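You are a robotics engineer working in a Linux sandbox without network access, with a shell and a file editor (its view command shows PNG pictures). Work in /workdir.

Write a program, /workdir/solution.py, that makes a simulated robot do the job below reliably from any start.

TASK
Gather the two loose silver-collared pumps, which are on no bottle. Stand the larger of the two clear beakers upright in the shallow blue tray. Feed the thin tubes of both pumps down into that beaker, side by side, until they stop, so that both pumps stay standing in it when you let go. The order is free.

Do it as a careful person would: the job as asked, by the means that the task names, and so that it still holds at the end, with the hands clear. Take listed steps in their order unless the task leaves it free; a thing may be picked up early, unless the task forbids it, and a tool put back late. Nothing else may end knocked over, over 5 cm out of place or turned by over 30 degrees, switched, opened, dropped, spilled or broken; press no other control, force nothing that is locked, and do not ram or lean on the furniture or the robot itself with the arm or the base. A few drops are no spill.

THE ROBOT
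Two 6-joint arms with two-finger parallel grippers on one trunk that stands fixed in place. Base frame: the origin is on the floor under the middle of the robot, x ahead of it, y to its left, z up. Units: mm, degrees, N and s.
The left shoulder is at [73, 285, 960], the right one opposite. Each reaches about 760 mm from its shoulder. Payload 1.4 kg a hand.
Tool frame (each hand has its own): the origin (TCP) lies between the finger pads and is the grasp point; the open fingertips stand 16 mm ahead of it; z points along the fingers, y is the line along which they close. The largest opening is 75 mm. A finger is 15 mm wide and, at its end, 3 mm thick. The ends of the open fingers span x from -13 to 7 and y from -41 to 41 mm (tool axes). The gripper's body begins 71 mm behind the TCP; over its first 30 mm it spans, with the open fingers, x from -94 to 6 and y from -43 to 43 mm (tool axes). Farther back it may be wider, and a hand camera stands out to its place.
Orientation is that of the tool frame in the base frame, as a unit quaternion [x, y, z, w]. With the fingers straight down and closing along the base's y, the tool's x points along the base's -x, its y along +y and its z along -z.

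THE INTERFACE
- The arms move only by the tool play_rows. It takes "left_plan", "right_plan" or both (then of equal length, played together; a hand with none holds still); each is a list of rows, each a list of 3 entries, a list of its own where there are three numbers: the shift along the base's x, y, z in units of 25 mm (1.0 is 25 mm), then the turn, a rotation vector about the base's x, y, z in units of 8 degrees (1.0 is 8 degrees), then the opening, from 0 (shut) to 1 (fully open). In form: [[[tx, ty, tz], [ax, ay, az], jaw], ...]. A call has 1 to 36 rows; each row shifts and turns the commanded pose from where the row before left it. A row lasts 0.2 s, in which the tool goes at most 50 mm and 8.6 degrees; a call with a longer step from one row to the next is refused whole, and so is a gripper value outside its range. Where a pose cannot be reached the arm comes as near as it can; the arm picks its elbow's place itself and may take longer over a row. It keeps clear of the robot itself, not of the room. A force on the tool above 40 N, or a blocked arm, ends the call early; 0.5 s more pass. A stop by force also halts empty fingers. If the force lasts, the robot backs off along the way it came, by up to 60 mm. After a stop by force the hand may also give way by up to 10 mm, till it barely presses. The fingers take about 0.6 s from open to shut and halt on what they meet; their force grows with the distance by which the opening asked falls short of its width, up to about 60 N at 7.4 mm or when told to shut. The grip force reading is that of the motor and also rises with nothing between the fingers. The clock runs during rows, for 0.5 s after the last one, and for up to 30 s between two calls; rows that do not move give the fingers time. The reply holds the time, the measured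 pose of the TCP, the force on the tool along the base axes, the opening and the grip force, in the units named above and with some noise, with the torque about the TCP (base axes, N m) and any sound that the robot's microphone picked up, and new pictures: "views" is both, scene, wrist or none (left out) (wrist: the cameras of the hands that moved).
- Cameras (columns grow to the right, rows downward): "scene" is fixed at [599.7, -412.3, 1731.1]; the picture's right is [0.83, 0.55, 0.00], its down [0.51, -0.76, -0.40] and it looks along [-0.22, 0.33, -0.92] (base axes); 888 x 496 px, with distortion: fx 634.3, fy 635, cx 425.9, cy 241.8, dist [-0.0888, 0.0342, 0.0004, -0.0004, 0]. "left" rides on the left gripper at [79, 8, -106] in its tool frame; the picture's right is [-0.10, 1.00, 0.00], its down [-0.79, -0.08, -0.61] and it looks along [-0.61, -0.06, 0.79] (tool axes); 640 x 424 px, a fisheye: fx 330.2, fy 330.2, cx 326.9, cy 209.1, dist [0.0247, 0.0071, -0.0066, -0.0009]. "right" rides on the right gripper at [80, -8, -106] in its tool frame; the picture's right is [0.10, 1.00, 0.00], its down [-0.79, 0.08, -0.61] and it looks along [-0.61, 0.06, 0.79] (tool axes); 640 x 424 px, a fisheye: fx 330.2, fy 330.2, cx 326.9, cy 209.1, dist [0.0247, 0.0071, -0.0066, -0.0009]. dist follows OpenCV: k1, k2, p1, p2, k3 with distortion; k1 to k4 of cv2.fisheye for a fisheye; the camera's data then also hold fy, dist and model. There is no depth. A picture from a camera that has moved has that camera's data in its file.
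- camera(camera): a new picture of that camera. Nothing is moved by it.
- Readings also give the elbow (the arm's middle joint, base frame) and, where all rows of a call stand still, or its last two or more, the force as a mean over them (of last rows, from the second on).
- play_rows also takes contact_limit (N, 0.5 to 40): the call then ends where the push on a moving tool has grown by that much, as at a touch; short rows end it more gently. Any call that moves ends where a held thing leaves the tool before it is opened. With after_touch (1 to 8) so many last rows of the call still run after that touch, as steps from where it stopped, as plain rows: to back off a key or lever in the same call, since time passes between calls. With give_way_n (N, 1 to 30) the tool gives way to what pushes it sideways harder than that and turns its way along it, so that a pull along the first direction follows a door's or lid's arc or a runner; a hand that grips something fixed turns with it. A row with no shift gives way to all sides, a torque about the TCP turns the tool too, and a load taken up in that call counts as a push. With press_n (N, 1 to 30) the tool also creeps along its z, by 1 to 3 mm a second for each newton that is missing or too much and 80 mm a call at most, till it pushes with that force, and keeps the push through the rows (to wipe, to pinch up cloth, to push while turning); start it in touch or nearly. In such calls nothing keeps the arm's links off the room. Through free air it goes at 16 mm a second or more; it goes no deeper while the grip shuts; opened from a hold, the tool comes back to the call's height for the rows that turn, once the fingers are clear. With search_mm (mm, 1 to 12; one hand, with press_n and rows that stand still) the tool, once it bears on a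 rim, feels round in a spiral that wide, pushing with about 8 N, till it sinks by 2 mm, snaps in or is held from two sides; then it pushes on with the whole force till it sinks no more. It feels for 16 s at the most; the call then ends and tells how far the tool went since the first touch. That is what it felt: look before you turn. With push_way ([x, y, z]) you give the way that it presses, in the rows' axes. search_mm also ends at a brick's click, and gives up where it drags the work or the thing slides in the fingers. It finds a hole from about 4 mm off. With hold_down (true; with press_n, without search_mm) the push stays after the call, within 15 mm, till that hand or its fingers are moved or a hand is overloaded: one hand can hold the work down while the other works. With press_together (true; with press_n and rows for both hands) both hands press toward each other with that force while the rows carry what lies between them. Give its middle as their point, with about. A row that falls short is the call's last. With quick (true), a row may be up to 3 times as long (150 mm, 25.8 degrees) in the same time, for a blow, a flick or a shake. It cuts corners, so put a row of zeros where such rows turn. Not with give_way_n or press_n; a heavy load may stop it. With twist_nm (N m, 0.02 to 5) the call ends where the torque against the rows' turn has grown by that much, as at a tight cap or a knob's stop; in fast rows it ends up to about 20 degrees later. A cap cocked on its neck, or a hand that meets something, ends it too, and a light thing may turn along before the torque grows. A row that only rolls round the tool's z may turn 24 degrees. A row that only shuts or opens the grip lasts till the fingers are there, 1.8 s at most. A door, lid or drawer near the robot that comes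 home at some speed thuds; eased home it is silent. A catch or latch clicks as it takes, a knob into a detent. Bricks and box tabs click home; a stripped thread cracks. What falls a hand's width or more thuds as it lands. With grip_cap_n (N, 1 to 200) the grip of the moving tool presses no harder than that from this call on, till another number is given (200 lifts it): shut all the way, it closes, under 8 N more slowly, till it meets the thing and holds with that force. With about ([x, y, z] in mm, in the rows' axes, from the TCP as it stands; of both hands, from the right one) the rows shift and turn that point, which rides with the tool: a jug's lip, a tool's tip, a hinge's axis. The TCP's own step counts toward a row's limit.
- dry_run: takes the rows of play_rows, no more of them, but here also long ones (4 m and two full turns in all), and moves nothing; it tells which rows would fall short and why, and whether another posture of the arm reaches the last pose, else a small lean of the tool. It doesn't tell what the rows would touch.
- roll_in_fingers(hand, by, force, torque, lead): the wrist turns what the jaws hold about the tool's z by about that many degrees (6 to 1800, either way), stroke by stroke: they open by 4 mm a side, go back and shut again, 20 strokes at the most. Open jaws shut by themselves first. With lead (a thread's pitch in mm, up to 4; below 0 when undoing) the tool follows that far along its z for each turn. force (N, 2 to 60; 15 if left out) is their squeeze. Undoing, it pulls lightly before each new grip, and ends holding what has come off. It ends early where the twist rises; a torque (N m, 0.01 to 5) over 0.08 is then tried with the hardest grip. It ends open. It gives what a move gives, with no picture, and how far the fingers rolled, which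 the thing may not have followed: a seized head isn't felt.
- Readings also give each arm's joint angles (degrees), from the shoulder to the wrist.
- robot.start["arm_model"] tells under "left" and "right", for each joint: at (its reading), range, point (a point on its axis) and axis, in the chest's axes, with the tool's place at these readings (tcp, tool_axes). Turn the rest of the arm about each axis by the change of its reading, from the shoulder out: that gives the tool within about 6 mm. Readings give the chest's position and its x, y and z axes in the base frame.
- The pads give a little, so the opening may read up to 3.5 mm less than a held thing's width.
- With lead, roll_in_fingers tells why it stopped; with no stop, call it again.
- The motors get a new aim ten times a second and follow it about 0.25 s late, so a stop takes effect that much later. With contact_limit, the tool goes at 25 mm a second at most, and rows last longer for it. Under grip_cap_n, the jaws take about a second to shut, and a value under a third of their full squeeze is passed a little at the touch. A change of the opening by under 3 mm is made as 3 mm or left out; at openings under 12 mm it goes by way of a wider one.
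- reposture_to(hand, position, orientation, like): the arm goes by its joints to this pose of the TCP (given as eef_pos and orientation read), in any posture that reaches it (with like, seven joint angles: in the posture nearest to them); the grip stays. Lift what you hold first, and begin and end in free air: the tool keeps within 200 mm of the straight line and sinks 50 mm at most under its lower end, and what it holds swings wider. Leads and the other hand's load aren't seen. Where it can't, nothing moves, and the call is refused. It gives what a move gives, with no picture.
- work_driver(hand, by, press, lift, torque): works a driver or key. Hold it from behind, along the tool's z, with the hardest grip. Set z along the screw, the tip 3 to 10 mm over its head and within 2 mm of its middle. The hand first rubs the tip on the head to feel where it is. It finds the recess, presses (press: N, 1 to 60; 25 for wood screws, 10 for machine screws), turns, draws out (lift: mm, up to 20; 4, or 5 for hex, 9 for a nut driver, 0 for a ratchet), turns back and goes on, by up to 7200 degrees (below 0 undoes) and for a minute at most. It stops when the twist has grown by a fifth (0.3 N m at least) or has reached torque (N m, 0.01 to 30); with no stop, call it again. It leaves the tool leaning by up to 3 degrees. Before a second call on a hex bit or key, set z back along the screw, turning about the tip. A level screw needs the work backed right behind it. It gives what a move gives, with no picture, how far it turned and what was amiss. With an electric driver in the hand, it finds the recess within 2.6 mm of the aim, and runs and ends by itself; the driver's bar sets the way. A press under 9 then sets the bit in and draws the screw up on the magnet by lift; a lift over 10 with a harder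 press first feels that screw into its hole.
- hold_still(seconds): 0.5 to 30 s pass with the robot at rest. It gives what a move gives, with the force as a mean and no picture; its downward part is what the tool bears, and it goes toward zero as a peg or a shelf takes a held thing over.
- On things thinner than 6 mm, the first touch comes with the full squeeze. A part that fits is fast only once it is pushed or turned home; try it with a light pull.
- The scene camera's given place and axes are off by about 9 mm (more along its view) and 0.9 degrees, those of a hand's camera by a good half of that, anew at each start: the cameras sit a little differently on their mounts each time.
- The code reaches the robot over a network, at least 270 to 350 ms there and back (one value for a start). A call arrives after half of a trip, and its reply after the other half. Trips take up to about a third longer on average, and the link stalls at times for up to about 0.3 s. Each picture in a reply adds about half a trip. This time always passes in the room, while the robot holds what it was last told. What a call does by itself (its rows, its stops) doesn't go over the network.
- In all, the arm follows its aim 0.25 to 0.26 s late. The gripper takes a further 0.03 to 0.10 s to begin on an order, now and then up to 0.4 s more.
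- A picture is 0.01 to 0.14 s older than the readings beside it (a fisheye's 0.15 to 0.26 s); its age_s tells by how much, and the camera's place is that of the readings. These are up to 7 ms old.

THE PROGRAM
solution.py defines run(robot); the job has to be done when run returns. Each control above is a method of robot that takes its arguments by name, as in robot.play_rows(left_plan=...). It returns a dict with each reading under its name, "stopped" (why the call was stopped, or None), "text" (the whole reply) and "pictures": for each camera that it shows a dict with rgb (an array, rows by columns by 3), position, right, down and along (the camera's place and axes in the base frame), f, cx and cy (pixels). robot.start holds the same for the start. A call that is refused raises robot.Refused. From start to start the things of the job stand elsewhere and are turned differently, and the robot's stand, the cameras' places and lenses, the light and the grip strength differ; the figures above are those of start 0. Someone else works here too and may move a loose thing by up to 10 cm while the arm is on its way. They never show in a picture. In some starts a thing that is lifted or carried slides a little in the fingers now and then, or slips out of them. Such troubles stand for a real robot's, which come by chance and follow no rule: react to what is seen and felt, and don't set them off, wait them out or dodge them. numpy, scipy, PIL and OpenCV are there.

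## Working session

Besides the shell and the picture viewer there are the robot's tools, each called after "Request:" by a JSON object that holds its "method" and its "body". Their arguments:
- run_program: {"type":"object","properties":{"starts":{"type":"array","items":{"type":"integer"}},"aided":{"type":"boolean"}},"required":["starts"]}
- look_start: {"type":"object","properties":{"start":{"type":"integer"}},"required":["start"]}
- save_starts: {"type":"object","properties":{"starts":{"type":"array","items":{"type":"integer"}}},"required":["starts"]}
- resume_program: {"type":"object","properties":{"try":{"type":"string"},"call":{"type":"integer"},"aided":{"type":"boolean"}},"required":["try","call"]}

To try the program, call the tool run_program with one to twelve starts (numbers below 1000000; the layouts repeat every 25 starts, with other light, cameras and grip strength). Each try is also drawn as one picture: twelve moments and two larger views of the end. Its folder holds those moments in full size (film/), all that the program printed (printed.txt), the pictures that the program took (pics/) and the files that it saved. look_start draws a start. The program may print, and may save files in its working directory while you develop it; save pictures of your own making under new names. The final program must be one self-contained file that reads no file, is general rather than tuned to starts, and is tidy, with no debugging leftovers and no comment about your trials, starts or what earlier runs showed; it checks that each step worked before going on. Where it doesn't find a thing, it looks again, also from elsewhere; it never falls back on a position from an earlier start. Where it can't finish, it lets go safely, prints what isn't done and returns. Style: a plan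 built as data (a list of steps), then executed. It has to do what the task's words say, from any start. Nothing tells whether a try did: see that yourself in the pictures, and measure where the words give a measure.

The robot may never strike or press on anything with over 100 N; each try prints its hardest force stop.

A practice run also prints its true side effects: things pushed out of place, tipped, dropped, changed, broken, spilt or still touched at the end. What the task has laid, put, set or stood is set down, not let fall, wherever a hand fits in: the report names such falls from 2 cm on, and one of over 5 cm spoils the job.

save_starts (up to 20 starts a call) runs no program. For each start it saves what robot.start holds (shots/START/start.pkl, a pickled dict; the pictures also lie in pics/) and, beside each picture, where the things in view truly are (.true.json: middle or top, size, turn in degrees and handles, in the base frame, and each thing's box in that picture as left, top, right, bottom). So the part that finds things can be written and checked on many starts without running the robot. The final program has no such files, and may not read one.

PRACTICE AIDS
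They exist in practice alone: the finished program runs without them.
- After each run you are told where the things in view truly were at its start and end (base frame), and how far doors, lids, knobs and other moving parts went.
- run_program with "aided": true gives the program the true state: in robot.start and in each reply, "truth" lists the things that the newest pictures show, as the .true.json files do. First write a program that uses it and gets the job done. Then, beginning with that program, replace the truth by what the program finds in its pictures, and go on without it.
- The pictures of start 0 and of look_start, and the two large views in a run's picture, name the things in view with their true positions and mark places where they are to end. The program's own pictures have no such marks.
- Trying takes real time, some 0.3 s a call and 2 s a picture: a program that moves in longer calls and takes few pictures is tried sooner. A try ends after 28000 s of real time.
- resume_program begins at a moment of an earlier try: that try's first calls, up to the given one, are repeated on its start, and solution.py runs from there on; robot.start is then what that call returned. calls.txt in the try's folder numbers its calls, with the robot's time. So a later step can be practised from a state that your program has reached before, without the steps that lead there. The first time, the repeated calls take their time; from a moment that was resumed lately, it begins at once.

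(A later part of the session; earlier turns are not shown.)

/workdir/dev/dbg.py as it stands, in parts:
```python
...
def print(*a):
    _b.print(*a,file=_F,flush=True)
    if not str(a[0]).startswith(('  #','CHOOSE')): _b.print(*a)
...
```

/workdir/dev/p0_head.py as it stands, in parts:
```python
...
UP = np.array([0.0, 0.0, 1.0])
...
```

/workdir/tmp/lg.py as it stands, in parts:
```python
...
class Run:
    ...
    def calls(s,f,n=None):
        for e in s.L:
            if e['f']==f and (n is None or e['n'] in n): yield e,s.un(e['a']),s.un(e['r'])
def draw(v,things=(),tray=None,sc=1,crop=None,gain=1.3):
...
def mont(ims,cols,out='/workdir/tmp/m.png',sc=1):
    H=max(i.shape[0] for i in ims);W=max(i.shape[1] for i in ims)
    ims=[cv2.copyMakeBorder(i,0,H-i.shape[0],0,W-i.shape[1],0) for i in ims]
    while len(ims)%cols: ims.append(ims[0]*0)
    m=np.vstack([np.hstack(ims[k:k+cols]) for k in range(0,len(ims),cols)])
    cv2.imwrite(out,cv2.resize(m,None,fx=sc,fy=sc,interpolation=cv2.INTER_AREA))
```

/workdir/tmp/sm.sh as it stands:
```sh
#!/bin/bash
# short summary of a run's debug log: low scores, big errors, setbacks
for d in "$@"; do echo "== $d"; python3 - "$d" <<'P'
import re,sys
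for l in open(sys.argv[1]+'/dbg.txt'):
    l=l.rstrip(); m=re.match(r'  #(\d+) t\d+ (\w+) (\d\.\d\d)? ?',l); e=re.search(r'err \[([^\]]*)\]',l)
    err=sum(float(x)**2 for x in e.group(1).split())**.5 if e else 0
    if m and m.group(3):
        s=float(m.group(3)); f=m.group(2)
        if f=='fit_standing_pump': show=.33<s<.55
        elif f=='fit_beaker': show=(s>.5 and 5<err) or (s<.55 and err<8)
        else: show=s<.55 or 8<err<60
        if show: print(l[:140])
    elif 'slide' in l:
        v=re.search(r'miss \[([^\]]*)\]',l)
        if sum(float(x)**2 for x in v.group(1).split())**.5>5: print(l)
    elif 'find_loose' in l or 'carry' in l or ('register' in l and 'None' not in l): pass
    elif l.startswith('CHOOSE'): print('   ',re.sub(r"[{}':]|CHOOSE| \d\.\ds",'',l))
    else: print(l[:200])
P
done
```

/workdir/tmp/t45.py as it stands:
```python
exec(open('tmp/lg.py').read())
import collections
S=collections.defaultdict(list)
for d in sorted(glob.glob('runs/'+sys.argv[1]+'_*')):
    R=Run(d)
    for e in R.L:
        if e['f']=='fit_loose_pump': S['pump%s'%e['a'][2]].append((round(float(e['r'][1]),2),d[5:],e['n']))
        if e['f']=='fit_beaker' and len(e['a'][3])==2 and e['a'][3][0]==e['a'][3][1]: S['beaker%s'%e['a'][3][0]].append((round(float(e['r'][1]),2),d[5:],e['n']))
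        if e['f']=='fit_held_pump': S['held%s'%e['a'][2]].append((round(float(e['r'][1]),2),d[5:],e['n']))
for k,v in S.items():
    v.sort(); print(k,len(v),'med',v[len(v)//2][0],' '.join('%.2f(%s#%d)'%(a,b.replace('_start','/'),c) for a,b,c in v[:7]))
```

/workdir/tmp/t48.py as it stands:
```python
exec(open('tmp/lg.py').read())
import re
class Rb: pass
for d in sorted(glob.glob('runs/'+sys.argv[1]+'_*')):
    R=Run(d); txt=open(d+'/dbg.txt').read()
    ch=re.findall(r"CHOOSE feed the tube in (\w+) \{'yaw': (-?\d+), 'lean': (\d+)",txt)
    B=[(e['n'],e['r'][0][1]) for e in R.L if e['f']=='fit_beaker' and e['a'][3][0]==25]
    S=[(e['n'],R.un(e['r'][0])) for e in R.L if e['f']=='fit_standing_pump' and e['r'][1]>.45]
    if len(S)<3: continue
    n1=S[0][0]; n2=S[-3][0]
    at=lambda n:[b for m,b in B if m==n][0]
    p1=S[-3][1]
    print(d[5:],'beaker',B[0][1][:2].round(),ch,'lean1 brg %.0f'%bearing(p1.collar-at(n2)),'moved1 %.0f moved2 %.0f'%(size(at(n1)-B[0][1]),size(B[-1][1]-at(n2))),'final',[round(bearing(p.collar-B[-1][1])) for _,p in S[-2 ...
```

```bash
cd /workdir; cp -r dev tmp/dev_run020; tmp/sm.sh runs/020_*; python3 tmp/t48.py 020; python3 tmp/t45.py 020
```

```text
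== runs/020_start46
  #5 t12 fit_beaker 0.12 foot [356.1  48.6 784. ] (0.4s)
     take the beaker right side -1, yaw 30, pitch 20, swing 0 
  #9 t28 fit_beaker 0.15 foot [ 508.9 -234.4  780. ] (0.4s)
Setback: the beaker is not where it was
  #12 t37 fit_beaker 0.12 foot [356.2  48.5 784. ] (0.2s)
     take the beaker right side -1, yaw 30, pitch 10, swing 0 
  #28 slide right calls 2 miss [1.7 1.3 4.9] w 5.3
     take a pump left  0
     feed the tube in left yaw -75, lean 24 out -75 aside -0 merit 23.4
     turn the pump round right  (np.float64(0.0), np.float64(0.0), (array([ 413.9, -157.9,  793. ]), array([ 0.5, -0.9,  0. ]))) 10.5s
     take a pump right  -20
     feed the tube in right yaw 90, lean 24 out 90 aside -0 merit 22.8
  #141 t467 fit_held_pump 0.43 collar [446.9  60.5 921.5] brg -89 el -63 bow 5 (0.8s)
The job is done.
calls 159 pics 49 clock 531.0
== runs/020_start47
  #5 t10 fit_beaker 0.13 foot [551.  103.5 784. ] (0.2s)
     take the beaker right side -1, yaw 30, pitch 30, swing 0 
     take a pump left  0
     feed the tube in left yaw -75, lean 24 out -75 aside -0 merit 23.4
     turn the pump round right  (np.float64(0.0), np.float64(0.0), (array([ 436. , -105.7,  793. ]), array([ 0.5, -0.9,  0. ]))) 21.6s
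     take a pump right  -10
  #116 t368 fit_loose_pump 0.48 collar [ 441.5 -113.2  793. ] brg -62 el 0 bow 8 (0.1s)
     feed the tube in right yaw 75, lean 24 out 75 aside -6 merit 12.7
The job is done.
calls 156 pics 46 clock 485.2
== runs/020_start48
  #5 t10 fit_beaker 0.13 foot [455.4 140.2 784. ] (0.2s)
     take the beaker right side -1, yaw 30, pitch 20, swing 0 
  #9 t26 fit_beaker 0.16 foot [ 449.3 -193.7  780. ] (0.5s)
Setback: the beaker is not where it was
  #12 t34 fit_beaker 0.13 foot [455.3 139.9 784. ] (0.2s)
     take the beaker right side -1, yaw 30, pitch 20, swing 0 
     take a pump left  0
     feed the tube in left yaw -75, lean 24 out -75 aside -0 merit 23.4
     turn the pump round right  (np.float64(0.0), np.float64(0.0), (array([391.8, -99.8, 793. ]), array([ 0.7, -0.7,  0. ]))) 12.9s
     take a pump right  -20
     feed the tube in right yaw 90, lean 24 out 90 aside -0 merit 22.1
The job is done.
calls 155 pics 49 clock 501.5
== runs/020_start49
  #5 t11 fit_beaker 0.19 foot [496.9  16.6 784. ] (0.2s)
     take the beaker right side -1, yaw 30, pitch 30, swing 0 
     take a pump left  10
     feed the tube in left yaw -75, lean 24 out -75 aside -0 merit 23.4
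     turn the pump round right  (np.float64(0.0), np.float64(0.0), (array([ 540.6, -218. ,  793. ]), array([ 0.5, -0.9,  0. ]))) 22.4s
     take a pump right  -10
  #114 t371 fit_loose_pump 0.52 collar [ 539.9 -216.4  793. ] brg -63 el 0 bow 8 (0.1s)
     feed the tube in right yaw 75, lean 24 out 75 aside -0 merit 21.7
The job is done.
calls 155 pics 46 clock 497.9
== runs/020_start52
  #5 t11 fit_beaker 0.13 foot [498.6  97.8 784. ] (0.2s)
     take the beaker right side -1, yaw 30, pitch 30, swing 0 
     take a pump left  10
     feed the tube in left yaw -75, lean 24 out -75 aside -0 merit 23.4
     turn the pump round right  (np.float64(0.0), np.float64(15.0), (array([ 502. , -187.1,  793. ]), array([ 0.5, -0.9,  0. ]))) 17.9s
  #93 t308 register None (0.0s)
  #96 t313 register None (0.0s)
     take a pump right  0
  #118 t384 fit_loose_pump 0.46 collar [ 494.6 -181.5  793. ] brg -63 el 0 bow 8 (0.1s)
     feed the tube in right yaw 90, lean 24 out 90 aside 6 merit 8.2
The job is done.
calls 157 pics 46 clock 511.3
== runs/020_start56
  #5 t11 fit_beaker 0.11 foot [448.7 -90.6 784. ] (0.5s)
     take the beaker right side -1, yaw 30, pitch 20, swing 0 
     take a pump left  0
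     feed the tube in left yaw -75, lean 24 out -75 aside -0 merit 23.4
     turn the pump round right  (np.float64(0.0), np.float64(0.0), (array([ 436.9, -206.8,  793. ]), array([ 0.5, -0.9,  0. ]))) 26.5s
     take a pump right  -20
     feed the tube in right yaw 75, lean 24 out 75 aside 6 merit 19.5
The job is done.
calls 155 pics 46 clock 500.6
020_start46 beaker [447.  27.] [('left', '-75', '24'), ('right', '90', '24')] lean1 brg -70 moved1 3 moved2 1 final [77, -53]
020_start47 beaker [469.  79.] [('left', '-75', '24'), ('right', '75', '24')] lean1 brg -79 moved1 1 moved2 2 final [61, -89]
020_start48 beaker [427.  81.] [('left', '-75', '24'), ('right', '90', '24')] lean1 brg -67 moved1 1 moved2 1 final [-67, 94]
020_start49 beaker [574. -37.] [('left', '-75', '24'), ('right', '75', '24')] lean1 brg -74 moved1 2 moved2 1 final [64, -85]
020_start52 beaker [535.  35.] [('left', '-75', '24'), ('right', '90', '24')] lean1 brg -75 moved1 2 moved2 1 final [-79, 91]
020_start56 beaker [472. -26.] [('left', '-75', '24'), ('right', '75', '24')] lean1 brg -68 moved1 2 moved2 0 final [88, -71]
beaker20 8 med 0.88 0.75(020/46#14) 0.78(020/46#7) 0.78(020/52#7) 0.81(020/49#7) 0.88(020/56#7) 0.89(020/47#7) 0.91(020/48#14)
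beaker8 8 med 0.77 0.15(020/46#9) 0.16(020/48#9) 0.60(020/56#9) 0.64(020/46#16) 0.77(020/49#9) 0.82(020/47#9) 0.85(020/52#9)
beaker7 6 med 0.79 0.58(020/56#12) 0.64(020/46#21) 0.78(020/52#12) 0.79(020/49#12) 0.81(020/47#13) 0.85(020/48#19)
beaker25 60 med 0.77 0.61(020/47#155) 0.61(020/52#65) 0.63(020/46#158) 0.64(020/47#143) 0.64(020/49#67) 0.65(020/49#154) 0.67(020/46#147)
pump20 18 med 0.84 0.75(020/49#36) 0.79(020/49#109) 0.80(020/47#110) 0.80(020/48#114) 0.80(020/56#36) 0.81(020/56#111) 0.82(020/52#112)
pump8 18 med 0.83 0.69(020/52#114) 0.79(020/46#120) 0.79(020/47#112) 0.79(020/48#116) 0.79(020/49#111) 0.81(020/49#38) 0.81(020/52#37)
pump7 18 med 0.81 0.46(020/52#118) 0.48(020/47#116) 0.52(020/49#114) 0.65(020/48#119) 0.74(020/52#40) 0.76(020/48#47) 0.77(020/47#42)
held24 12 med 0.96 0.75(020/49#51) 0.81(020/46#133) 0.94(020/46#60) 0.94(020/52#50) 0.95(020/48#56) 0.95(020/52#129) 0.96(020/56#53)
held16 12 med 0.84 0.43(020/46#141) 0.68(020/52#137) 0.79(020/49#135) 0.80(020/48#136) 0.82(020/46#67) 0.82(020/49#61) 0.84(020/56#136)
held12 12 med 0.85 0.67(020/52#145) 0.71(020/48#143) 0.76(020/46#148) 0.80(020/49#143) 0.82(020/56#143) 0.83(020/49#68) 0.85(020/52#66)
held6 18 med 0.95 0.69(020/46#147) 0.81(020/52#144) 0.84(020/56#142) 0.85(020/48#142) 0.87(020/49#142) 0.91(020/52#136) 0.92(020/46#140)
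```

View /workdir/runs/020_start49/film.png

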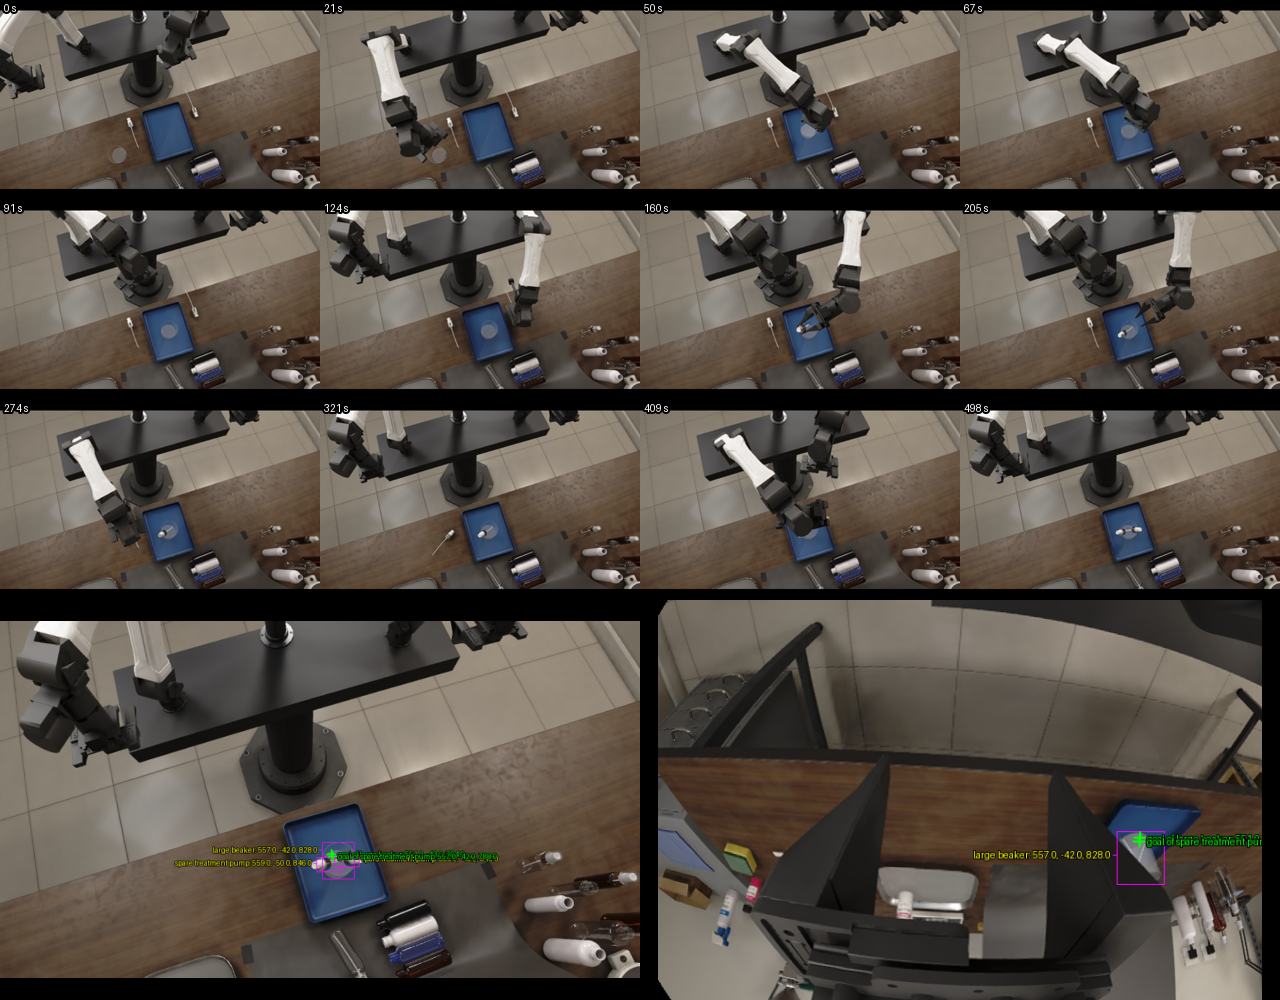

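```bash
cd /workdir; ls runs/020_start49 runs/020_start49/film | head -40; python3 - <<'E'
import json,glob
f=sorted(glob.glob('shots/0/pics/*scene*.true.json'))
print(f)
d=json.load(open(f[0]))
for t in (d if isinstance(d,list) else d.get('things',d)):
    print(json.dumps(t)[:330])
E
```

```text
runs/020_start49:
calls.txt
dbg.txt
film
film.png
log.pkl
pics
printed.txt
solution.py

runs/020_start49/film:
00_0s.png
01_21s.png
02_50s.png
03_67s.png
04_91s.png
05_124s.png
06_160s.png
07_205s.png
08_274s.png
09_321s.png
10_409s.png
11_498s.png
['shots/0/pics/000_scene.true.json']
{"name": "large beaker", "centre": [502.0, -284.0, 824.0], "size": [72.0, 70.0, 88.0], "yaw": 2.0, "tilt": 0, "foot_top_z": [780.0, 868.0], "box": [393, 362, 446, 423]}
{"name": "pump tray", "top": [481.0, -52.0, 784.0], "size": [226.0, 176.0], "yaw": 174.0}
{"name": "spare treatment pump", "centre": [468.0, -200.0, 793.0], "size": [27.0, 27.0, 132.0], "yaw": -90.0, "tilt": 90, "foot_top_z": [776.0, 810.0], "box": [393, 310, 468, 358]}
{"name": "beaker", "top": [502.0, -284.0, 784.0], "size": [47.0, 47.0], "yaw": 2.0}
{"name": "spare treatment pump", "centre": [403.0, 110.0, 793.0], "size": [27.0, 27.0, 132.0], "yaw": 90.0, "tilt": 90, "foot_top_z": [776.0, 810.0], "box": [470, 153, 538, 194]}
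{"name": "pump tray", "centre": [481.0, -52.0, 791.0], "size": [240.0, 190.0, 22.0], "yaw": 174.0, "tilt": 0, "foot_top_z": [780.0, 802.0], "box": [398, 184, 585, 357]}
{"name": "second spare pump head", "centre": [475.0, 110.0, 793.0], "handles": [[483.0, 110.0, 793.0]], "moves": "slides", "axis": [-1.0, 0.0, 0.0], "now": -0.0, "shut_open": [0.0, 5.0], "box": [533, 185, 545, 197]}
{"name": "first spare pump head", "centre": [395.0, -200.0, 793.0], "handles": [[387.0, -200.0, 793.0]], "moves": "slides", "axis": [1.0, 0.0, 0.0], "now": -0.0, "shut_open": [0.0, 5.0], "box": [386, 306, 398, 319]}
{"name": "round bottle", "centre": [667.0, 61.0, 799.0], "size": [38.0, 38.0, 125.0], "yaw": 2.0, "tilt": 90, "foot_top_z": [777.0, 821.0], "box": [605, 237, 655, 309]}
```

```bash
cd /workdir; cat > tmp/t60.py <<'E'
exec(open('tmp/lg.py').read())
ims=[]
for d in sorted(glob.glob('runs/'+sys.argv[1]+'_*')):
    R=Run(d)
    e,a,r=list(R.calls('fit_standing_pump'))[-1]
    for v in a[0]:
        v.open[:]=1
        ims.append(draw(v,[],sc=2,crop=(a[1].foot+65*UP,320,320)))
mont(ims,4)
E
python3 tmp/t60.py 020
```

```text
(no output)
```

View /workdir/tmp/m.png

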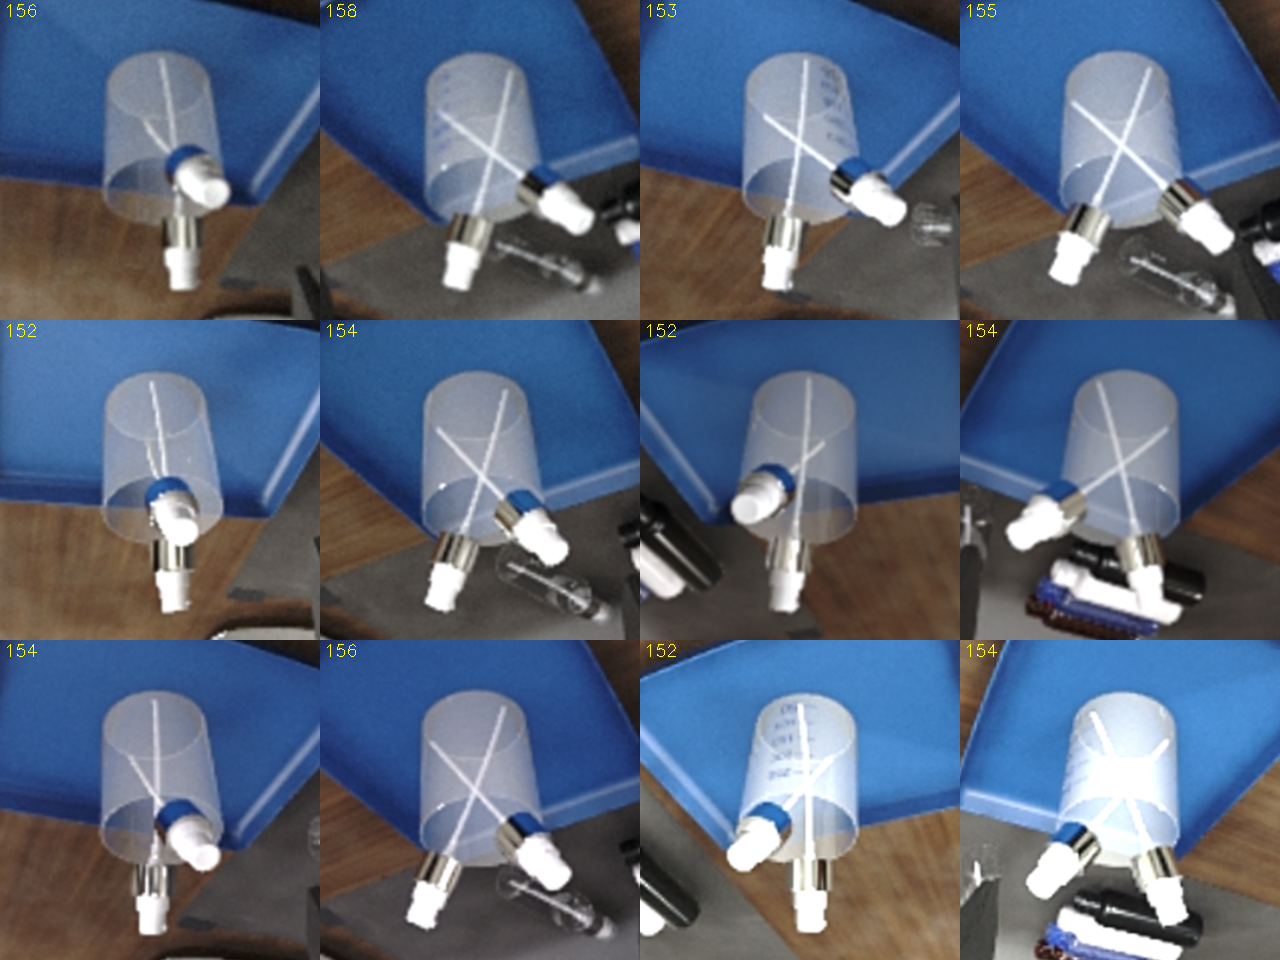

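Request:
{"method": "run_program", "body": {"starts": [50,51,53,54,55,57,58,59,60,61,62,63]}}

```text
start 50: the program ran to its end; ended at 526 s after 160 calls; force stops 0; side effects: none; picture: runs/021_start50/film.png
truly, at the start (base frame, mm): large beaker middle [502.0, -284.0, 824.0], turned 2.0 degrees; pump tray top [481.0, -52.0, 784.0], turned 174.0 degrees; spare treatment pump middle [468.0, -200.0, 793.0], turned -90.0 degrees; beaker top [502.0, -284.0, 784.0], turned 2.0 degrees; spare treatment pump middle [403.0, 110.0, 793.0], turned 90.0 degrees; first spare pump head middle [395.0, -200.0, 793.0], slid to -0.0 (shut 0.0, open 5.0); second spare pump head middle [475.0, 110.0, 793.0], slid to -0.0 (shut 0.0, open 5.0); pump tray middle [481.0, -52.0, 791.0], turned 174.0 degrees; round bottle middle [667.0, 61.0, 799.0], turned 2.0 degrees; drip tray middle [725.0, -445.0, 791.0], turned -90.0 degrees
truly, at the end (base frame, mm): large beaker middle [482.0, -50.0, 828.0], turned 0.0 degrees; pump tray top [481.0, -52.0, 784.0], turned 174.0 degrees; spare treatment pump middle [482.0, -46.0, 846.0], turned 102.0 degrees; beaker top [482.0, -50.0, 788.0], turned 0.0 degrees; spare treatment pump middle [488.0, -50.0, 846.0], turned -54.0 degrees; second spare pump head middle [497.0, -85.0, 909.0], slid to -0.0 (shut 0.0, open 5.0); overcap middle [653.0, 385.0, 914.0], turned -78.0 degrees; clear square bottle pump head middle [653.0, 385.0, 916.0], slid to -0.0 (shut 0.0, open 5.0); short treatment pump middle [653.0, 385.0, 848.0], turned -78.0 degrees
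truly, parts that move: first spare pump head slides from 0 (shut) to 5 (open) mm: -0 at the start, -0 to -0 on the way, -0 at the end; second spare pump head slides from 0 (shut) to 5 (open) mm: -0 at the start, -0 to -0 on the way, -0 at the end; clear square bottle pump head slides from 0 (shut) to 5 (open) mm: -0 at the start, -0 to -0 on the way, -0 at the end; clear lotion sample bottle pump head slides from 0 (shut) to 5 (open) mm: -0 at the start, -0 to -0 on the way, -0 at the end; clear round bottle pump head slides from 0 (shut) to 5 (open) mm: -0 at the start, -0 to -0 on the way, -0 at the end
The job is done.
calls 160 pics 49 clock 525.6

start 51: the program ran to its end; ended at 536 s after 166 calls; force stops 0; side effects: none; picture: runs/021_start51/film.png
truly, at the start (base frame, mm): large beaker middle [525.0, -264.0, 824.0], turned 38.0 degrees; pump tray top [480.0, 10.0, 784.0], turned 0.0 degrees; spare treatment pump middle [468.0, -150.0, 793.0], turned -90.0 degrees; beaker top [525.0, -264.0, 784.0], turned 38.0 degrees; spare treatment pump middle [403.0, 160.0, 793.0], turned 90.0 degrees; pump tray middle [480.0, 10.0, 791.0], turned 0.0 degrees; first spare pump head middle [395.0, -150.0, 793.0], slid to -0.0 (shut 0.0, open 5.0); second spare pump head middle [475.0, 160.0, 793.0], slid to -0.0 (shut 0.0, open 5.0); round bottle middle [667.0, 111.0, 799.0], turned 2.0 degrees
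truly, at the end (base frame, mm): large beaker middle [483.0, 14.0, 828.0], turned 37.0 degrees; pump tray top [480.0, 10.0, 784.0], turned 0.0 degrees; spare treatment pump middle [488.0, 21.0, 845.0], turned 91.0 degrees; beaker top [483.0, 14.0, 788.0], turned 37.0 degrees; spare treatment pump middle [485.0, 12.0, 846.0], turned -61.0 degrees
truly, parts that move: first spare pump head slides from 0 (shut) to 5 (open) mm: -0 at the start, -0 to -0 on the way, -0 at the end; second spare pump head slides from 0 (shut) to 5 (open) mm: -0 at the start, -0 to -0 on the way, -0 at the end; clear square bottle pump head slides from 0 (shut) to 5 (open) mm: -0 at the start, -0 to -0 on the way, -0 at the end; clear lotion sample bottle pump head slides from 0 (shut) to 5 (open) mm: -0 at the start, -0 to -0 on the way, -0 at the end; clear round bottle pump head slides from 0 (shut) to 5 (open) mm: -0 at the start, -0 to -0 on the way, -0 at the end
Setback: the beaker is not where it was
The job is done.
calls 166 pics 49 clock 535.8

start 53: the program ran to its end; ended at 517 s after 162 calls; force stops 0; side effects: none; picture: runs/021_start53/film.png
truly, at the start (base frame, mm): large beaker middle [584.0, -295.0, 824.0], turned 10.0 degrees; pump tray top [530.0, -40.0, 784.0], turned 0.0 degrees; spare treatment pump middle [518.0, -200.0, 793.0], turned -90.0 degrees; beaker top [584.0, -295.0, 784.0], turned 10.0 degrees; spare treatment pump middle [453.0, 110.0, 793.0], turned 90.0 degrees; first spare pump head middle [445.0, -200.0, 793.0], slid to -0.0 (shut 0.0, open 5.0); second spare pump head middle [525.0, 110.0, 793.0], slid to -0.0 (shut 0.0, open 5.0); pump tray middle [530.0, -40.0, 791.0], turned 0.0 degrees
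truly, at the end (base frame, mm): large beaker middle [540.0, -41.0, 828.0], turned -2.0 degrees; pump tray top [530.0, -40.0, 784.0], turned 0.0 degrees; spare treatment pump middle [539.0, -38.0, 846.0], turned 80.0 degrees; beaker top [540.0, -41.0, 788.0], turned -2.0 degrees; spare treatment pump middle [542.0, -48.0, 846.0], turned -17.0 degrees
truly, parts that move: first spare pump head slides from 0 (shut) to 5 (open) mm: -0 at the start, -0 to -0 on the way, -0 at the end; second spare pump head slides from 0 (shut) to 5 (open) mm: -0 at the start, -0 to -0 on the way, -0 at the end; clear lotion sample bottle pump head slides from 0 (shut) to 5 (open) mm: -0 at the start, -0 to -0 on the way, -0 at the end; clear round bottle pump head slides from 0 (shut) to 5 (open) mm: -0 at the start, -0 to -0 on the way, -0 at the end; clear square bottle pump head slides from 0 (shut) to 5 (open) mm: -0 at the start, -0 to -0 on the way, -0 at the end
Setback: the beaker is not where it was
The job is done.
calls 162 pics 49 clock 517.2

start 54: the program ran to its end; ended at 497 s after 151 calls; force stops 0; side effects: none; picture: runs/021_start54/film.png
truly, at the start (base frame, mm): large beaker middle [565.0, -159.0, 824.0], turned -90.0 degrees; pump tray top [460.0, 10.0, 784.0], turned 178.0 degrees; spare treatment pump middle [468.0, -150.0, 793.0], turned -90.0 degrees; beaker top [565.0, -159.0, 784.0], turned -90.0 degrees; spare treatment pump middle [403.0, 160.0, 793.0], turned 90.0 degrees; first spare pump head middle [395.0, -150.0, 793.0], slid to -0.0 (shut 0.0, open 5.0); second spare pump head middle [475.0, 160.0, 793.0], slid to -0.0 (shut 0.0, open 5.0); pump tray middle [460.0, 10.0, 791.0], turned 178.0 degrees; round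 bottle middle [667.0, 111.0, 799.0], turned 2.0 degrees; round bottle middle [705.0, 111.0, 799.0], turned 2.0 degrees
truly, at the end (base frame, mm): large beaker middle [462.0, 12.0, 828.0], turned -90.0 degrees; pump tray top [460.0, 10.0, 784.0], turned 178.0 degrees; spare treatment pump middle [457.0, 16.0, 846.0], turned 104.0 degrees; beaker top [462.0, 12.0, 788.0], turned -90.0 degrees; spare treatment pump middle [465.0, 10.0, 846.0], turned -60.0 degrees; first spare pump head middle [460.0, 51.0, 910.0], slid to -0.0 (shut 0.0, open 5.0)
truly, parts that move: first spare pump head slides from 0 (shut) to 5 (open) mm: -0 at the start, -0 to -0 on the way, -0 at the end; second spare pump head slides from 0 (shut) to 5 (open) mm: -0 at the start, -0 to -0 on the way, -0 at the end; clear square bottle pump head slides from 0 (shut) to 5 (open) mm: -0 at the start, -0 to -0 on the way, -0 at the end; clear round bottle pump head slides from 0 (shut) to 5 (open) mm: -0 at the start, -0 to -0 on the way, -0 at the end; clear lotion sample bottle pump head slides from 0 (shut) to 5 (open) mm: -0 at the start, -0 to -0 on the way, -0 at the end
The job is done.
calls 151 pics 46 clock 496.9

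start 55: the program ran to its end; ended at 505 s after 155 calls; force stops 0; side effects: none; picture: runs/021_start55/film.png
truly, at the start (base frame, mm): large beaker middle [429.0, -282.0, 824.0], turned -80.0 degrees; pump tray top [451.0, -30.0, 784.0], turned 178.0 degrees; spare treatment pump middle [418.0, -200.0, 793.0], turned -90.0 degrees; beaker top [429.0, -282.0, 784.0], turned -80.0 degrees; spare treatment pump middle [353.0, 110.0, 793.0], turned 90.0 degrees; second spare pump head middle [425.0, 110.0, 793.0], slid to -0.0 (shut 0.0, open 5.0); first spare pump head middle [345.0, -200.0, 793.0], slid to -0.0 (shut 0.0, open 5.0); pump tray middle [451.0, -30.0, 791.0], turned 178.0 degrees; round bottle middle [617.0, 61.0, 799.0], turned 2.0 degrees; round bottle middle [655.0, 61.0, 799.0], turned 2.0 degrees; round bottle middle [658.0, -84.0, 799.0], turned 103.0 degrees
truly, at the end (base frame, mm): large beaker middle [453.0, -30.0, 828.0], turned -81.0 degrees; pump tray top [451.0, -30.0, 784.0], turned 178.0 degrees; spare treatment pump middle [458.0, -24.0, 845.0], turned 87.0 degrees; beaker top [453.0, -30.0, 788.0], turned -81.0 degrees; spare treatment pump middle [453.0, -32.0, 847.0], turned -44.0 degrees; overcap middle [603.0, 385.0, 914.0], turned -78.0 degrees; clear square bottle pump head middle [603.0, 385.0, 916.0], slid to -0.0 (shut 0.0, open 5.0); short treatment pump middle [603.0, 385.0, 848.0], turned -78.0 degrees; second spare pump head middle [458.0, -69.0, 909.0], slid to -0.0 (shut 0.0, open 5.0); square bottle middle [603.0, 385.0, 838.0], turned -78.0 degrees
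truly, parts that move: second spare pump head slides from 0 (shut) to 5 (open) mm: -0 at the start, -0 to -0 on the way, -0 at the end; first spare pump head slides from 0 (shut) to 5 (open) mm: -0 at the start, -0 to -0 on the way, -0 at the end; clear square bottle pump head slides from 0 (shut) to 5 (open) mm: -0 at the start, -0 to -0 on the way, -0 at the end; clear lotion sample bottle pump head slides from 0 (shut) to 5 (open) mm: -0 at the start, -0 to -0 on the way, -0 at the end; clear round bottle pump head slides from 0 (shut) to 5 (open) mm: -0 at the start, -0 to -0 on the way, -0 at the end
Setback: the beaker is not where it was
The job is done.
calls 155 pics 49 clock 504.5

start 57: the program did not end by itself; ended at 243 s after 75 calls; force stops 0; side effects: none; picture: runs/021_start57/film.png
truly, at the start (base frame, mm): large beaker middle [559.0, -228.0, 824.0], turned 4.0 degrees; pump tray top [480.0, 10.0, 784.0], turned 0.0 degrees; spare treatment pump middle [468.0, -150.0, 793.0], turned -90.0 degrees; beaker top [559.0, -228.0, 784.0], turned 4.0 degrees; spare treatment pump middle [403.0, 160.0, 793.0], turned 90.0 degrees; first spare pump head middle [395.0, -150.0, 793.0], slid to -0.0 (shut 0.0, open 5.0); pump tray middle [480.0, 10.0, 791.0], turned 0.0 degrees; second spare pump head middle [475.0, 160.0, 793.0], slid to -0.0 (shut 0.0, open 5.0); round bottle middle [667.0, 111.0, 799.0], turned 2.0 degrees
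truly, at the end (base frame, mm): large beaker middle [485.0, 10.0, 828.0], turned 3.0 degrees; pump tray top [480.0, 10.0, 784.0], turned 0.0 degrees; spare treatment pump middle [468.0, -150.0, 793.0], turned -90.0 degrees; beaker top [485.0, 10.0, 788.0], turned 3.0 degrees; spare treatment pump middle [488.0, 9.0, 846.0], turned -53.0 degrees; first spare pump head middle [395.0, -150.0, 793.0], slid to -0.0 (shut 0.0, open 5.0); overcap middle [653.0, 435.0, 914.0], turned -78.0 degrees; clear square bottle pump head middle [653.0, 435.0, 916.0], slid to -0.0 (shut 0.0, open 5.0); short treatment pump middle [653.0, 435.0, 848.0], turned -78.0 degrees
truly, parts that move: first spare pump head slides from 0 (shut) to 5 (open) mm: -0 at the start, -0 to -0 on the way, -0 at the end; second spare pump head slides from 0 (shut) to 5 (open) mm: -0 at the start, -0 to -0 on the way, -0 at the end; clear square bottle pump head slides from 0 (shut) to 5 (open) mm: -0 at the start, -0 to -0 on the way, -0 at the end; clear lotion sample bottle pump head slides from 0 (shut) to 5 (open) mm: -0 at the start, -0 to -0 on the way, -0 at the end; clear round bottle pump head slides from 0 (shut) to 5 (open) mm: -0 at the start, -0 to -0 on the way, -0 at the end

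start 58: the program ran to its end; ended at 493 s after 151 calls; force stops 0; side effects: none; picture: runs/021_start58/film.png
truly, at the start (base frame, mm): large beaker middle [520.0, -268.0, 824.0], turned -11.0 degrees; pump tray top [480.0, 10.0, 784.0], turned 0.0 degrees; spare treatment pump middle [468.0, -150.0, 793.0], turned -90.0 degrees; beaker top [520.0, -268.0, 784.0], turned -11.0 degrees; spare treatment pump middle [403.0, 160.0, 793.0], turned 90.0 degrees; first spare pump head middle [395.0, -150.0, 793.0], slid to -0.0 (shut 0.0, open 5.0); second spare pump head middle [475.0, 160.0, 793.0], slid to -0.0 (shut 0.0, open 5.0); pump tray middle [480.0, 10.0, 791.0], turned 0.0 degrees; drip tray middle [725.0, -395.0, 791.0], turned -90.0 degrees; round bottle middle [667.0, 111.0, 799.0], turned 2.0 degrees
truly, at the end (base frame, mm): large beaker middle [482.0, 11.0, 828.0], turned -10.0 degrees; pump tray top [480.0, 10.0, 784.0], turned 0.0 degrees; spare treatment pump middle [486.0, 19.0, 845.0], turned 88.0 degrees; beaker top [482.0, 11.0, 788.0], turned -10.0 degrees; spare treatment pump middle [492.0, 10.0, 846.0], turned -60.0 degrees
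truly, parts that move: first spare pump head slides from 0 (shut) to 5 (open) mm: -0 at the start, -0 to -0 on the way, -0 at the end; second spare pump head slides from 0 (shut) to 5 (open) mm: -0 at the start, -0 to -0 on the way, -0 at the end; clear square bottle pump head slides from 0 (shut) to 5 (open) mm: -0 at the start, -0 to -0 on the way, -0 at the end; clear lotion sample bottle pump head slides from 0 (shut) to 5 (open) mm: -0 at the start, -0 to -0 on the way, -0 at the end; clear round bottle pump head slides from 0 (shut) to 5 (open) mm: -0 at the start, -0 to -0 on the way, -0 at the end
The job is done.
calls 151 pics 46 clock 492.5

start 59: the program ran to its end; ended at 497 s after 155 calls; force stops 0; side effects: none; picture: runs/021_start59/film.png
truly, at the start (base frame, mm): large beaker middle [521.0, -270.0, 824.0], turned 78.0 degrees; pump tray top [472.0, -17.0, 784.0], turned -4.0 degrees; spare treatment pump middle [468.0, -150.0, 793.0], turned -90.0 degrees; beaker top [521.0, -270.0, 784.0], turned 78.0 degrees; spare treatment pump middle [403.0, 160.0, 793.0], turned 90.0 degrees; first spare pump head middle [395.0, -150.0, 793.0], slid to -0.0 (shut 0.0, open 5.0); second spare pump head middle [475.0, 160.0, 793.0], slid to -0.0 (shut 0.0, open 5.0); pump tray middle [472.0, -17.0, 791.0], turned -4.0 degrees; round bottle middle [667.0, 111.0, 799.0], turned 2.0 degrees
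truly, at the end (base frame, mm): large beaker middle [476.0, -15.0, 828.0], turned 78.0 degrees; pump tray top [472.0, -17.0, 784.0], turned -4.0 degrees; spare treatment pump middle [473.0, -13.0, 846.0], turned 109.0 degrees; beaker top [476.0, -15.0, 788.0], turned 78.0 degrees; spare treatment pump middle [481.0, -19.0, 846.0], turned -67.0 degrees; second spare pump head middle [485.0, -55.0, 910.0], slid to -0.0 (shut 0.0, open 5.0)
truly, parts that move: first spare pump head slides from 0 (shut) to 5 (open) mm: -0 at the start, -0 to -0 on the way, -0 at the end; second spare pump head slides from 0 (shut) to 5 (open) mm: -0 at the start, -0 to -0 on the way, -0 at the end; clear square bottle pump head slides from 0 (shut) to 5 (open) mm: -0 at the start, -0 to -0 on the way, -0 at the end; clear lotion sample bottle pump head slides from 0 (shut) to 5 (open) mm: -0 at the start, -0 to -0 on the way, -0 at the end; clear round bottle pump head slides from 0 (shut) to 5 (open) mm: -0 at the start, -0 to -0 on the way, -0 at the end
The job is done.
calls 155 pics 46 clock 497.0

start 60: the program ran to its end; ended at 522 s after 153 calls; force stops 0; side effects: none; picture: runs/021_start60/film.png
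truly, at the start (base frame, mm): large beaker middle [541.0, -254.0, 824.0], turned 50.0 degrees; pump tray top [466.0, -7.0, 784.0], turned -178.0 degrees; spare treatment pump middle [468.0, -150.0, 793.0], turned -90.0 degrees; beaker top [541.0, -254.0, 784.0], turned 50.0 degrees; spare treatment pump middle [403.0, 160.0, 793.0], turned 90.0 degrees; first spare pump head middle [395.0, -150.0, 793.0], slid to -0.0 (shut 0.0, open 5.0); pump tray middle [466.0, -7.0, 791.0], turned -178.0 degrees; second spare pump head middle [475.0, 160.0, 793.0], slid to -0.0 (shut 0.0, open 5.0); round bottle middle [667.0, 111.0, 799.0], turned 2.0 degrees
truly, at the end (base frame, mm): large beaker middle [471.0, -6.0, 828.0], turned 54.0 degrees; pump tray top [466.0, -7.0, 784.0], turned -178.0 degrees; spare treatment pump middle [467.0, -4.0, 846.0], turned 109.0 degrees; beaker top [471.0, -6.0, 788.0], turned 54.0 degrees; spare treatment pump middle [474.0, -7.0, 846.0], turned -47.0 degrees
truly, parts that move: first spare pump head slides from 0 (shut) to 5 (open) mm: -0 at the start, -0 to -0 on the way, -0 at the end; second spare pump head slides from 0 (shut) to 5 (open) mm: -0 at the start, -0 to -0 on the way, -0 at the end; clear square bottle pump head slides from 0 (shut) to 5 (open) mm: -0 at the start, -0 to -0 on the way, -0 at the end; clear lotion sample bottle pump head slides from 0 (shut) to 5 (open) mm: -0 at the start, -0 to -0 on the way, -0 at the end; clear round bottle pump head slides from 0 (shut) to 5 (open) mm: -0 at the start, -0 to -0 on the way, -0 at the end
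The job is done.
calls 153 pics 46 clock 522.0

start 61: the program ran to its end; ended at 501 s after 159 calls; force stops 0; side effects: none; picture: runs/021_start61/film.png
truly, at the start (base frame, mm): large beaker middle [530.0, -205.0, 824.0], turned 93.0 degrees; pump tray top [446.0, 55.0, 784.0], turned -7.0 degrees; spare treatment pump middle [468.0, -100.0, 793.0], turned -90.0 degrees; beaker top [530.0, -205.0, 784.0], turned 93.0 degrees; spare treatment pump middle [403.0, 210.0, 793.0], turned 90.0 degrees; pump tray middle [446.0, 55.0, 791.0], turned -7.0 degrees; second spare pump head middle [475.0, 210.0, 793.0], slid to -0.0 (shut 0.0, open 5.0); first spare pump head middle [395.0, -100.0, 793.0], slid to -0.0 (shut 0.0, open 5.0); round bottle middle [667.0, 161.0, 799.0], turned 2.0 degrees; round bottle middle [705.0, 161.0, 799.0], turned 2.0 degrees; round bottle middle [708.0, 16.0, 799.0], turned 103.0 degrees
truly, at the end (base frame, mm): large beaker middle [450.0, 58.0, 828.0], turned 96.0 degrees; pump tray top [446.0, 55.0, 784.0], turned -7.0 degrees; spare treatment pump middle [453.0, 66.0, 844.0], turned 90.0 degrees; beaker top [450.0, 58.0, 788.0], turned 96.0 degrees; spare treatment pump middle [452.0, 50.0, 845.0], turned -71.0 degrees; first spare pump head middle [464.0, 105.0, 904.0], slid to -0.0 (shut 0.0, open 5.0); pump tray middle [446.0, 55.0, 791.0], turned -7.0 degrees; overcap middle [653.0, 485.0, 914.0], turned -78.0 degrees; clear square bottle pump head middle [653.0, 485.0, 916.0], slid to -0.0 (shut 0.0, open 5.0)
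truly, parts that move: second spare pump head slides from 0 (shut) to 5 (open) mm: -0 at the start, -0 to -0 on the way, -0 at the end; first spare pump head slides from 0 (shut) to 5 (open) mm: -0 at the start, -0 to -0 on the way, -0 at the end; clear lotion sample bottle pump head slides from 0 (shut) to 5 (open) mm: -0 at the start, -0 to -0 on the way, -0 at the end; clear round bottle pump head slides from 0 (shut) to 5 (open) mm: -0 at the start, -0 to -0 on the way, -0 at the end; clear square bottle pump head slides from 0 (shut) to 5 (open) mm: -0 at the start, -0 to -0 on the way, -0 at the end
The job is done.
calls 159 pics 46 clock 500.7

start 62: the program ran to its end; ended at 484 s after 148 calls; force stops 0; side effects: none; picture: runs/021_start62/film.png
truly, at the start (base frame, mm): large beaker middle [439.0, -222.0, 824.0], turned 176.0 degrees; pump tray top [433.0, -1.0, 784.0], turned -1.0 degrees; spare treatment pump middle [418.0, -150.0, 793.0], turned -90.0 degrees; beaker top [439.0, -222.0, 784.0], turned 176.0 degrees; spare treatment pump middle [353.0, 160.0, 793.0], turned 90.0 degrees; second spare pump head middle [425.0, 160.0, 793.0], slid to -0.0 (shut 0.0, open 5.0); pump tray middle [433.0, -1.0, 791.0], turned -1.0 degrees; first spare pump head middle [345.0, -150.0, 793.0], slid to -0.0 (shut 0.0, open 5.0); round bottle middle [617.0, 111.0, 799.0], turned 2.0 degrees; round bottle middle [655.0, 111.0, 799.0], turned 2.0 degrees; stirring paddle middle [585.0, -660.0, 784.0], turned -87.0 degrees; round bottle middle [658.0, -34.0, 799.0], turned 103.0 degrees
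truly, at the end (base frame, mm): large beaker middle [437.0, -2.0, 828.0], turned 176.0 degrees; pump tray top [433.0, -1.0, 784.0], turned -1.0 degrees; spare treatment pump middle [429.0, 0.0, 847.0], turned 141.0 degrees; beaker top [437.0, -2.0, 788.0], turned 176.0 degrees; spare treatment pump middle [438.0, -4.0, 846.0], turned -61.0 degrees; overcap middle [603.0, 435.0, 914.0], turned -78.0 degrees; clear square bottle pump head middle [603.0, 435.0, 916.0], slid to -0.0 (shut 0.0, open 5.0); short treatment pump middle [603.0, 435.0, 848.0], turned -78.0 degrees; first spare pump head middle [435.0, 37.0, 909.0], slid to -0.0 (shut 0.0, open 5.0); square bottle middle [603.0, 435.0, 838.0], turned -78.0 degrees; second spare pump head middle [443.0, -39.0, 909.0], slid to -0.0 (shut 0.0, open 5.0)
truly, parts that move: second spare pump head slides from 0 (shut) to 5 (open) mm: -0 at the start, -0 to -0 on the way, -0 at the end; first spare pump head slides from 0 (shut) to 5 (open) mm: -0 at the start, -0 to -0 on the way, -0 at the end; clear square bottle pump head slides from 0 (shut) to 5 (open) mm: -0 at the start, -0 to -0 on the way, -0 at the end; clear lotion sample bottle pump head slides from 0 (shut) to 5 (open) mm: -0 at the start, -0 to -0 on the way, -0 at the end; clear round bottle pump head slides from 0 (shut) to 5 (open) mm: -0 at the start, -0 to -0 on the way, -0 at the end
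The job is done.
calls 148 pics 46 clock 484.3

start 63: the program ran to its end; ended at 493 s after 152 calls; force stops 0; side effects: none; picture: runs/021_start63/film.png
truly, at the start (base frame, mm): large beaker middle [518.0, -197.0, 824.0], turned -5.0 degrees; pump tray top [480.0, 60.0, 784.0], turned 0.0 degrees; spare treatment pump middle [468.0, -100.0, 793.0], turned -90.0 degrees; beaker top [518.0, -197.0, 784.0], turned -5.0 degrees; spare treatment pump middle [403.0, 210.0, 793.0], turned 90.0 degrees; second spare pump head middle [475.0, 210.0, 793.0], slid to -0.0 (shut 0.0, open 5.0); pump tray middle [480.0, 60.0, 791.0], turned 0.0 degrees; first spare pump head middle [395.0, -100.0, 793.0], slid to -0.0 (shut 0.0, open 5.0); round bottle middle [667.0, 161.0, 799.0], turned 2.0 degrees; round bottle middle [705.0, 161.0, 799.0], turned 2.0 degrees; round bottle middle [708.0, 16.0, 799.0], turned 103.0 degrees
truly, at the end (base frame, mm): large beaker middle [481.0, 65.0, 828.0], turned -3.0 degrees; pump tray top [480.0, 60.0, 784.0], turned 0.0 degrees; spare treatment pump middle [480.0, 68.0, 846.0], turned 79.0 degrees; beaker top [481.0, 65.0, 788.0], turned -3.0 degrees; spare treatment pump middle [484.0, 64.0, 846.0], turned -49.0 degrees; first spare pump head middle [503.0, 96.0, 909.0], slid to -0.0 (shut 0.0, open 5.0); overcap middle [653.0, 485.0, 914.0], turned -78.0 degrees; clear square bottle pump head middle [653.0, 485.0, 916.0], slid to -0.0 (shut 0.0, open 5.0); short treatment pump middle [653.0, 485.0, 848.0], turned -78.0 degrees
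truly, parts that move: second spare pump head slides from 0 (shut) to 5 (open) mm: -0 at the start, -0 to -0 on the way, -0 at the end; first spare pump head slides from 0 (shut) to 5 (open) mm: -0 at the start, -0 to -0 on the way, -0 at the end; clear square bottle pump head slides from 0 (shut) to 5 (open) mm: -0 at the start, -0 to -0 on the way, -0 at the end; clear lotion sample bottle pump head slides from 0 (shut) to 5 (open) mm: -0 at the start, -0 to -0 on the way, -0 at the end; clear round bottle pump head slides from 0 (shut) to 5 (open) mm: -0 at the start, -0 to -0 on the way, -0 at the end
The job is done.
calls 152 pics 46 clock 492.4
```

```bash
cd /workdir; ls -la runs/021_start57; tail -5 runs/021_start57/calls.txt | cut -c1-250; echo; cat runs/021_start57/printed.txt | tail; echo; tail -12 runs/021_start57/dbg.txt; grep -h "turn the pump" runs/02[01]*/dbg.txt | sed 's/.* //' | tr '\n' ' '
```

```text
total 1392
drwxr-xr-x  4 agent agent    4096 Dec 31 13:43 .
drwxr-xr-x 73 agent agent    4096 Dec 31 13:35 ..
-rw-r--r--  1 agent agent    1524 Jan  1  1970 calls.txt
-rw-r--r--  1 agent agent    2924 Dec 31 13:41 dbg.txt
drwxr-xr-x  2 agent agent    4096 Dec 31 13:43 film
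-rw-r--r--  1 agent agent 1327253 Jan  1  1970 film.png
drwxr-xr-x  2 agent agent    4096 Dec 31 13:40 pics
-rw-r--r--  1 agent agent       0 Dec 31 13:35 printed.txt
-rw-r--r--  1 agent agent   65660 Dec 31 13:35 solution.py
71 225.8 s play_rows
72 227.0 s play_rows
73 232.2 s play_rows
74 233.3 s play_rows
75 242.3 s play_rows


  #48 t158 fit_beaker 0.82 foot [476.8  20.  784. ] (0.4s)
  #49 t160 fit_held_pump 0.92 collar [ 488.   -17.2 1049.6] brg 112 el -68 bow 7 (0.7s)
  #55 t175 fit_beaker 0.77 foot [476.5  20.  784. ] (0.3s)
  #56 t177 fit_held_pump 0.86 collar [480.6  -8.5 920.2] brg 98 el -65 bow 7 (0.7s)
  #58 slide left calls 1 miss [ 0.3 -0.2  2.6] w 26.0
  #62 t191 fit_beaker 0.70 foot [477.5  18.7 784. ] (0.3s)
  #63 t192 fit_held_pump 0.88 collar [481.9  -2.1 890.9] brg 95 el -64 bow 7 (0.9s)
  #70 t218 register [  0.2   1.5 -13.   -0.1  -0.    0. ] (0.4s)
  #74 t233 fit_beaker 0.74 foot [477.8  21.5 784. ] (1.6s)
  #74 t233 fit_standing_pump 0.92 collar [483.9  -2.2 888.1] brg 99 el -59 bow 7 (6.3s)
  #74 t233 fit_standing_pump 0.19 collar [483.5  -7.2 895.9] brg 99 el -61 bow 6 (5.7s)
  #75 t242 find_loose_pumps collar [ 415.4 -139.5  793. ] brg 0 el 0 bow 5 (3.0s)
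10.5s 21.6s 12.9s 22.4s 17.9s 26.5s 70.2s 26.0s 19.0s 45.7s 24.4s 79.1s 77.7s 66.9s 81.9s 75.2s 28.0s 
```

```bash
cd /workdir; dmesg 2>/dev/null | tail -5; cat /sys/fs/cgroup/memory.events /sys/fs/cgroup/memory.max /sys/fs/cgroup/memory.peak 2>/dev/null; free -m; cat tmp/t59.py
```

```text
               total        used        free      shared  buff/cache   available
Mem:            3984         356        3178          13         677        3627
Swap:              0           0           0
exec(open('tmp/lg.py').read())
class Rb: pass
import re
for d in sys.argv[1:]:
    R=Run('runs/'+d); rb=Rb(); rb.start=pickle.load(open(R.d+'/log.pkl','rb'))[3]; b=Bench(rb)
    L=[(e,a,r) for e,a,r in R.calls('find_loose_pumps') if len(r)==1][0]; b.tray=L[1][1]; b.lying=L[2]
    e,a,r=[x for x in R.calls('fit_standing_pump') if x[2][1]>.5][0]; b.beaker=a[1]; b.standing=[r[0]]
    def take_pump(bench,arm,pump,flip,tilt): print('  take',arm.name,int(flip),int(tilt),end=''); arm.held=relative(collar_grips(pump,flip,tilt),pump)
    def set_down(bench,arm,laid,axes): print(' lay',(laid.collar-b.tray.centre).round()[:2],round(bearing(laid.way)),end=''); b.lying=[laid]
    def feed_pump(bench,arm):
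        m=feed_merits(b,arm,arm.held); f=pick(feeds_for(arm)[0],m.argmax()); print(' feed yaw %d lean %d aside %.0f merit %.1f'%(f.yaw,f.lean,f.tip@heading(f.yaw+90),m.max()),end='')
    t=time.time(); print(d,b.tray.centre.round()[:2],'first',round(bearing(r[0].collar-b.beaker.foot)),end=''); stand_pump(b); stand_pump(b); print(' %.0fs'%(time.time()-t))
```

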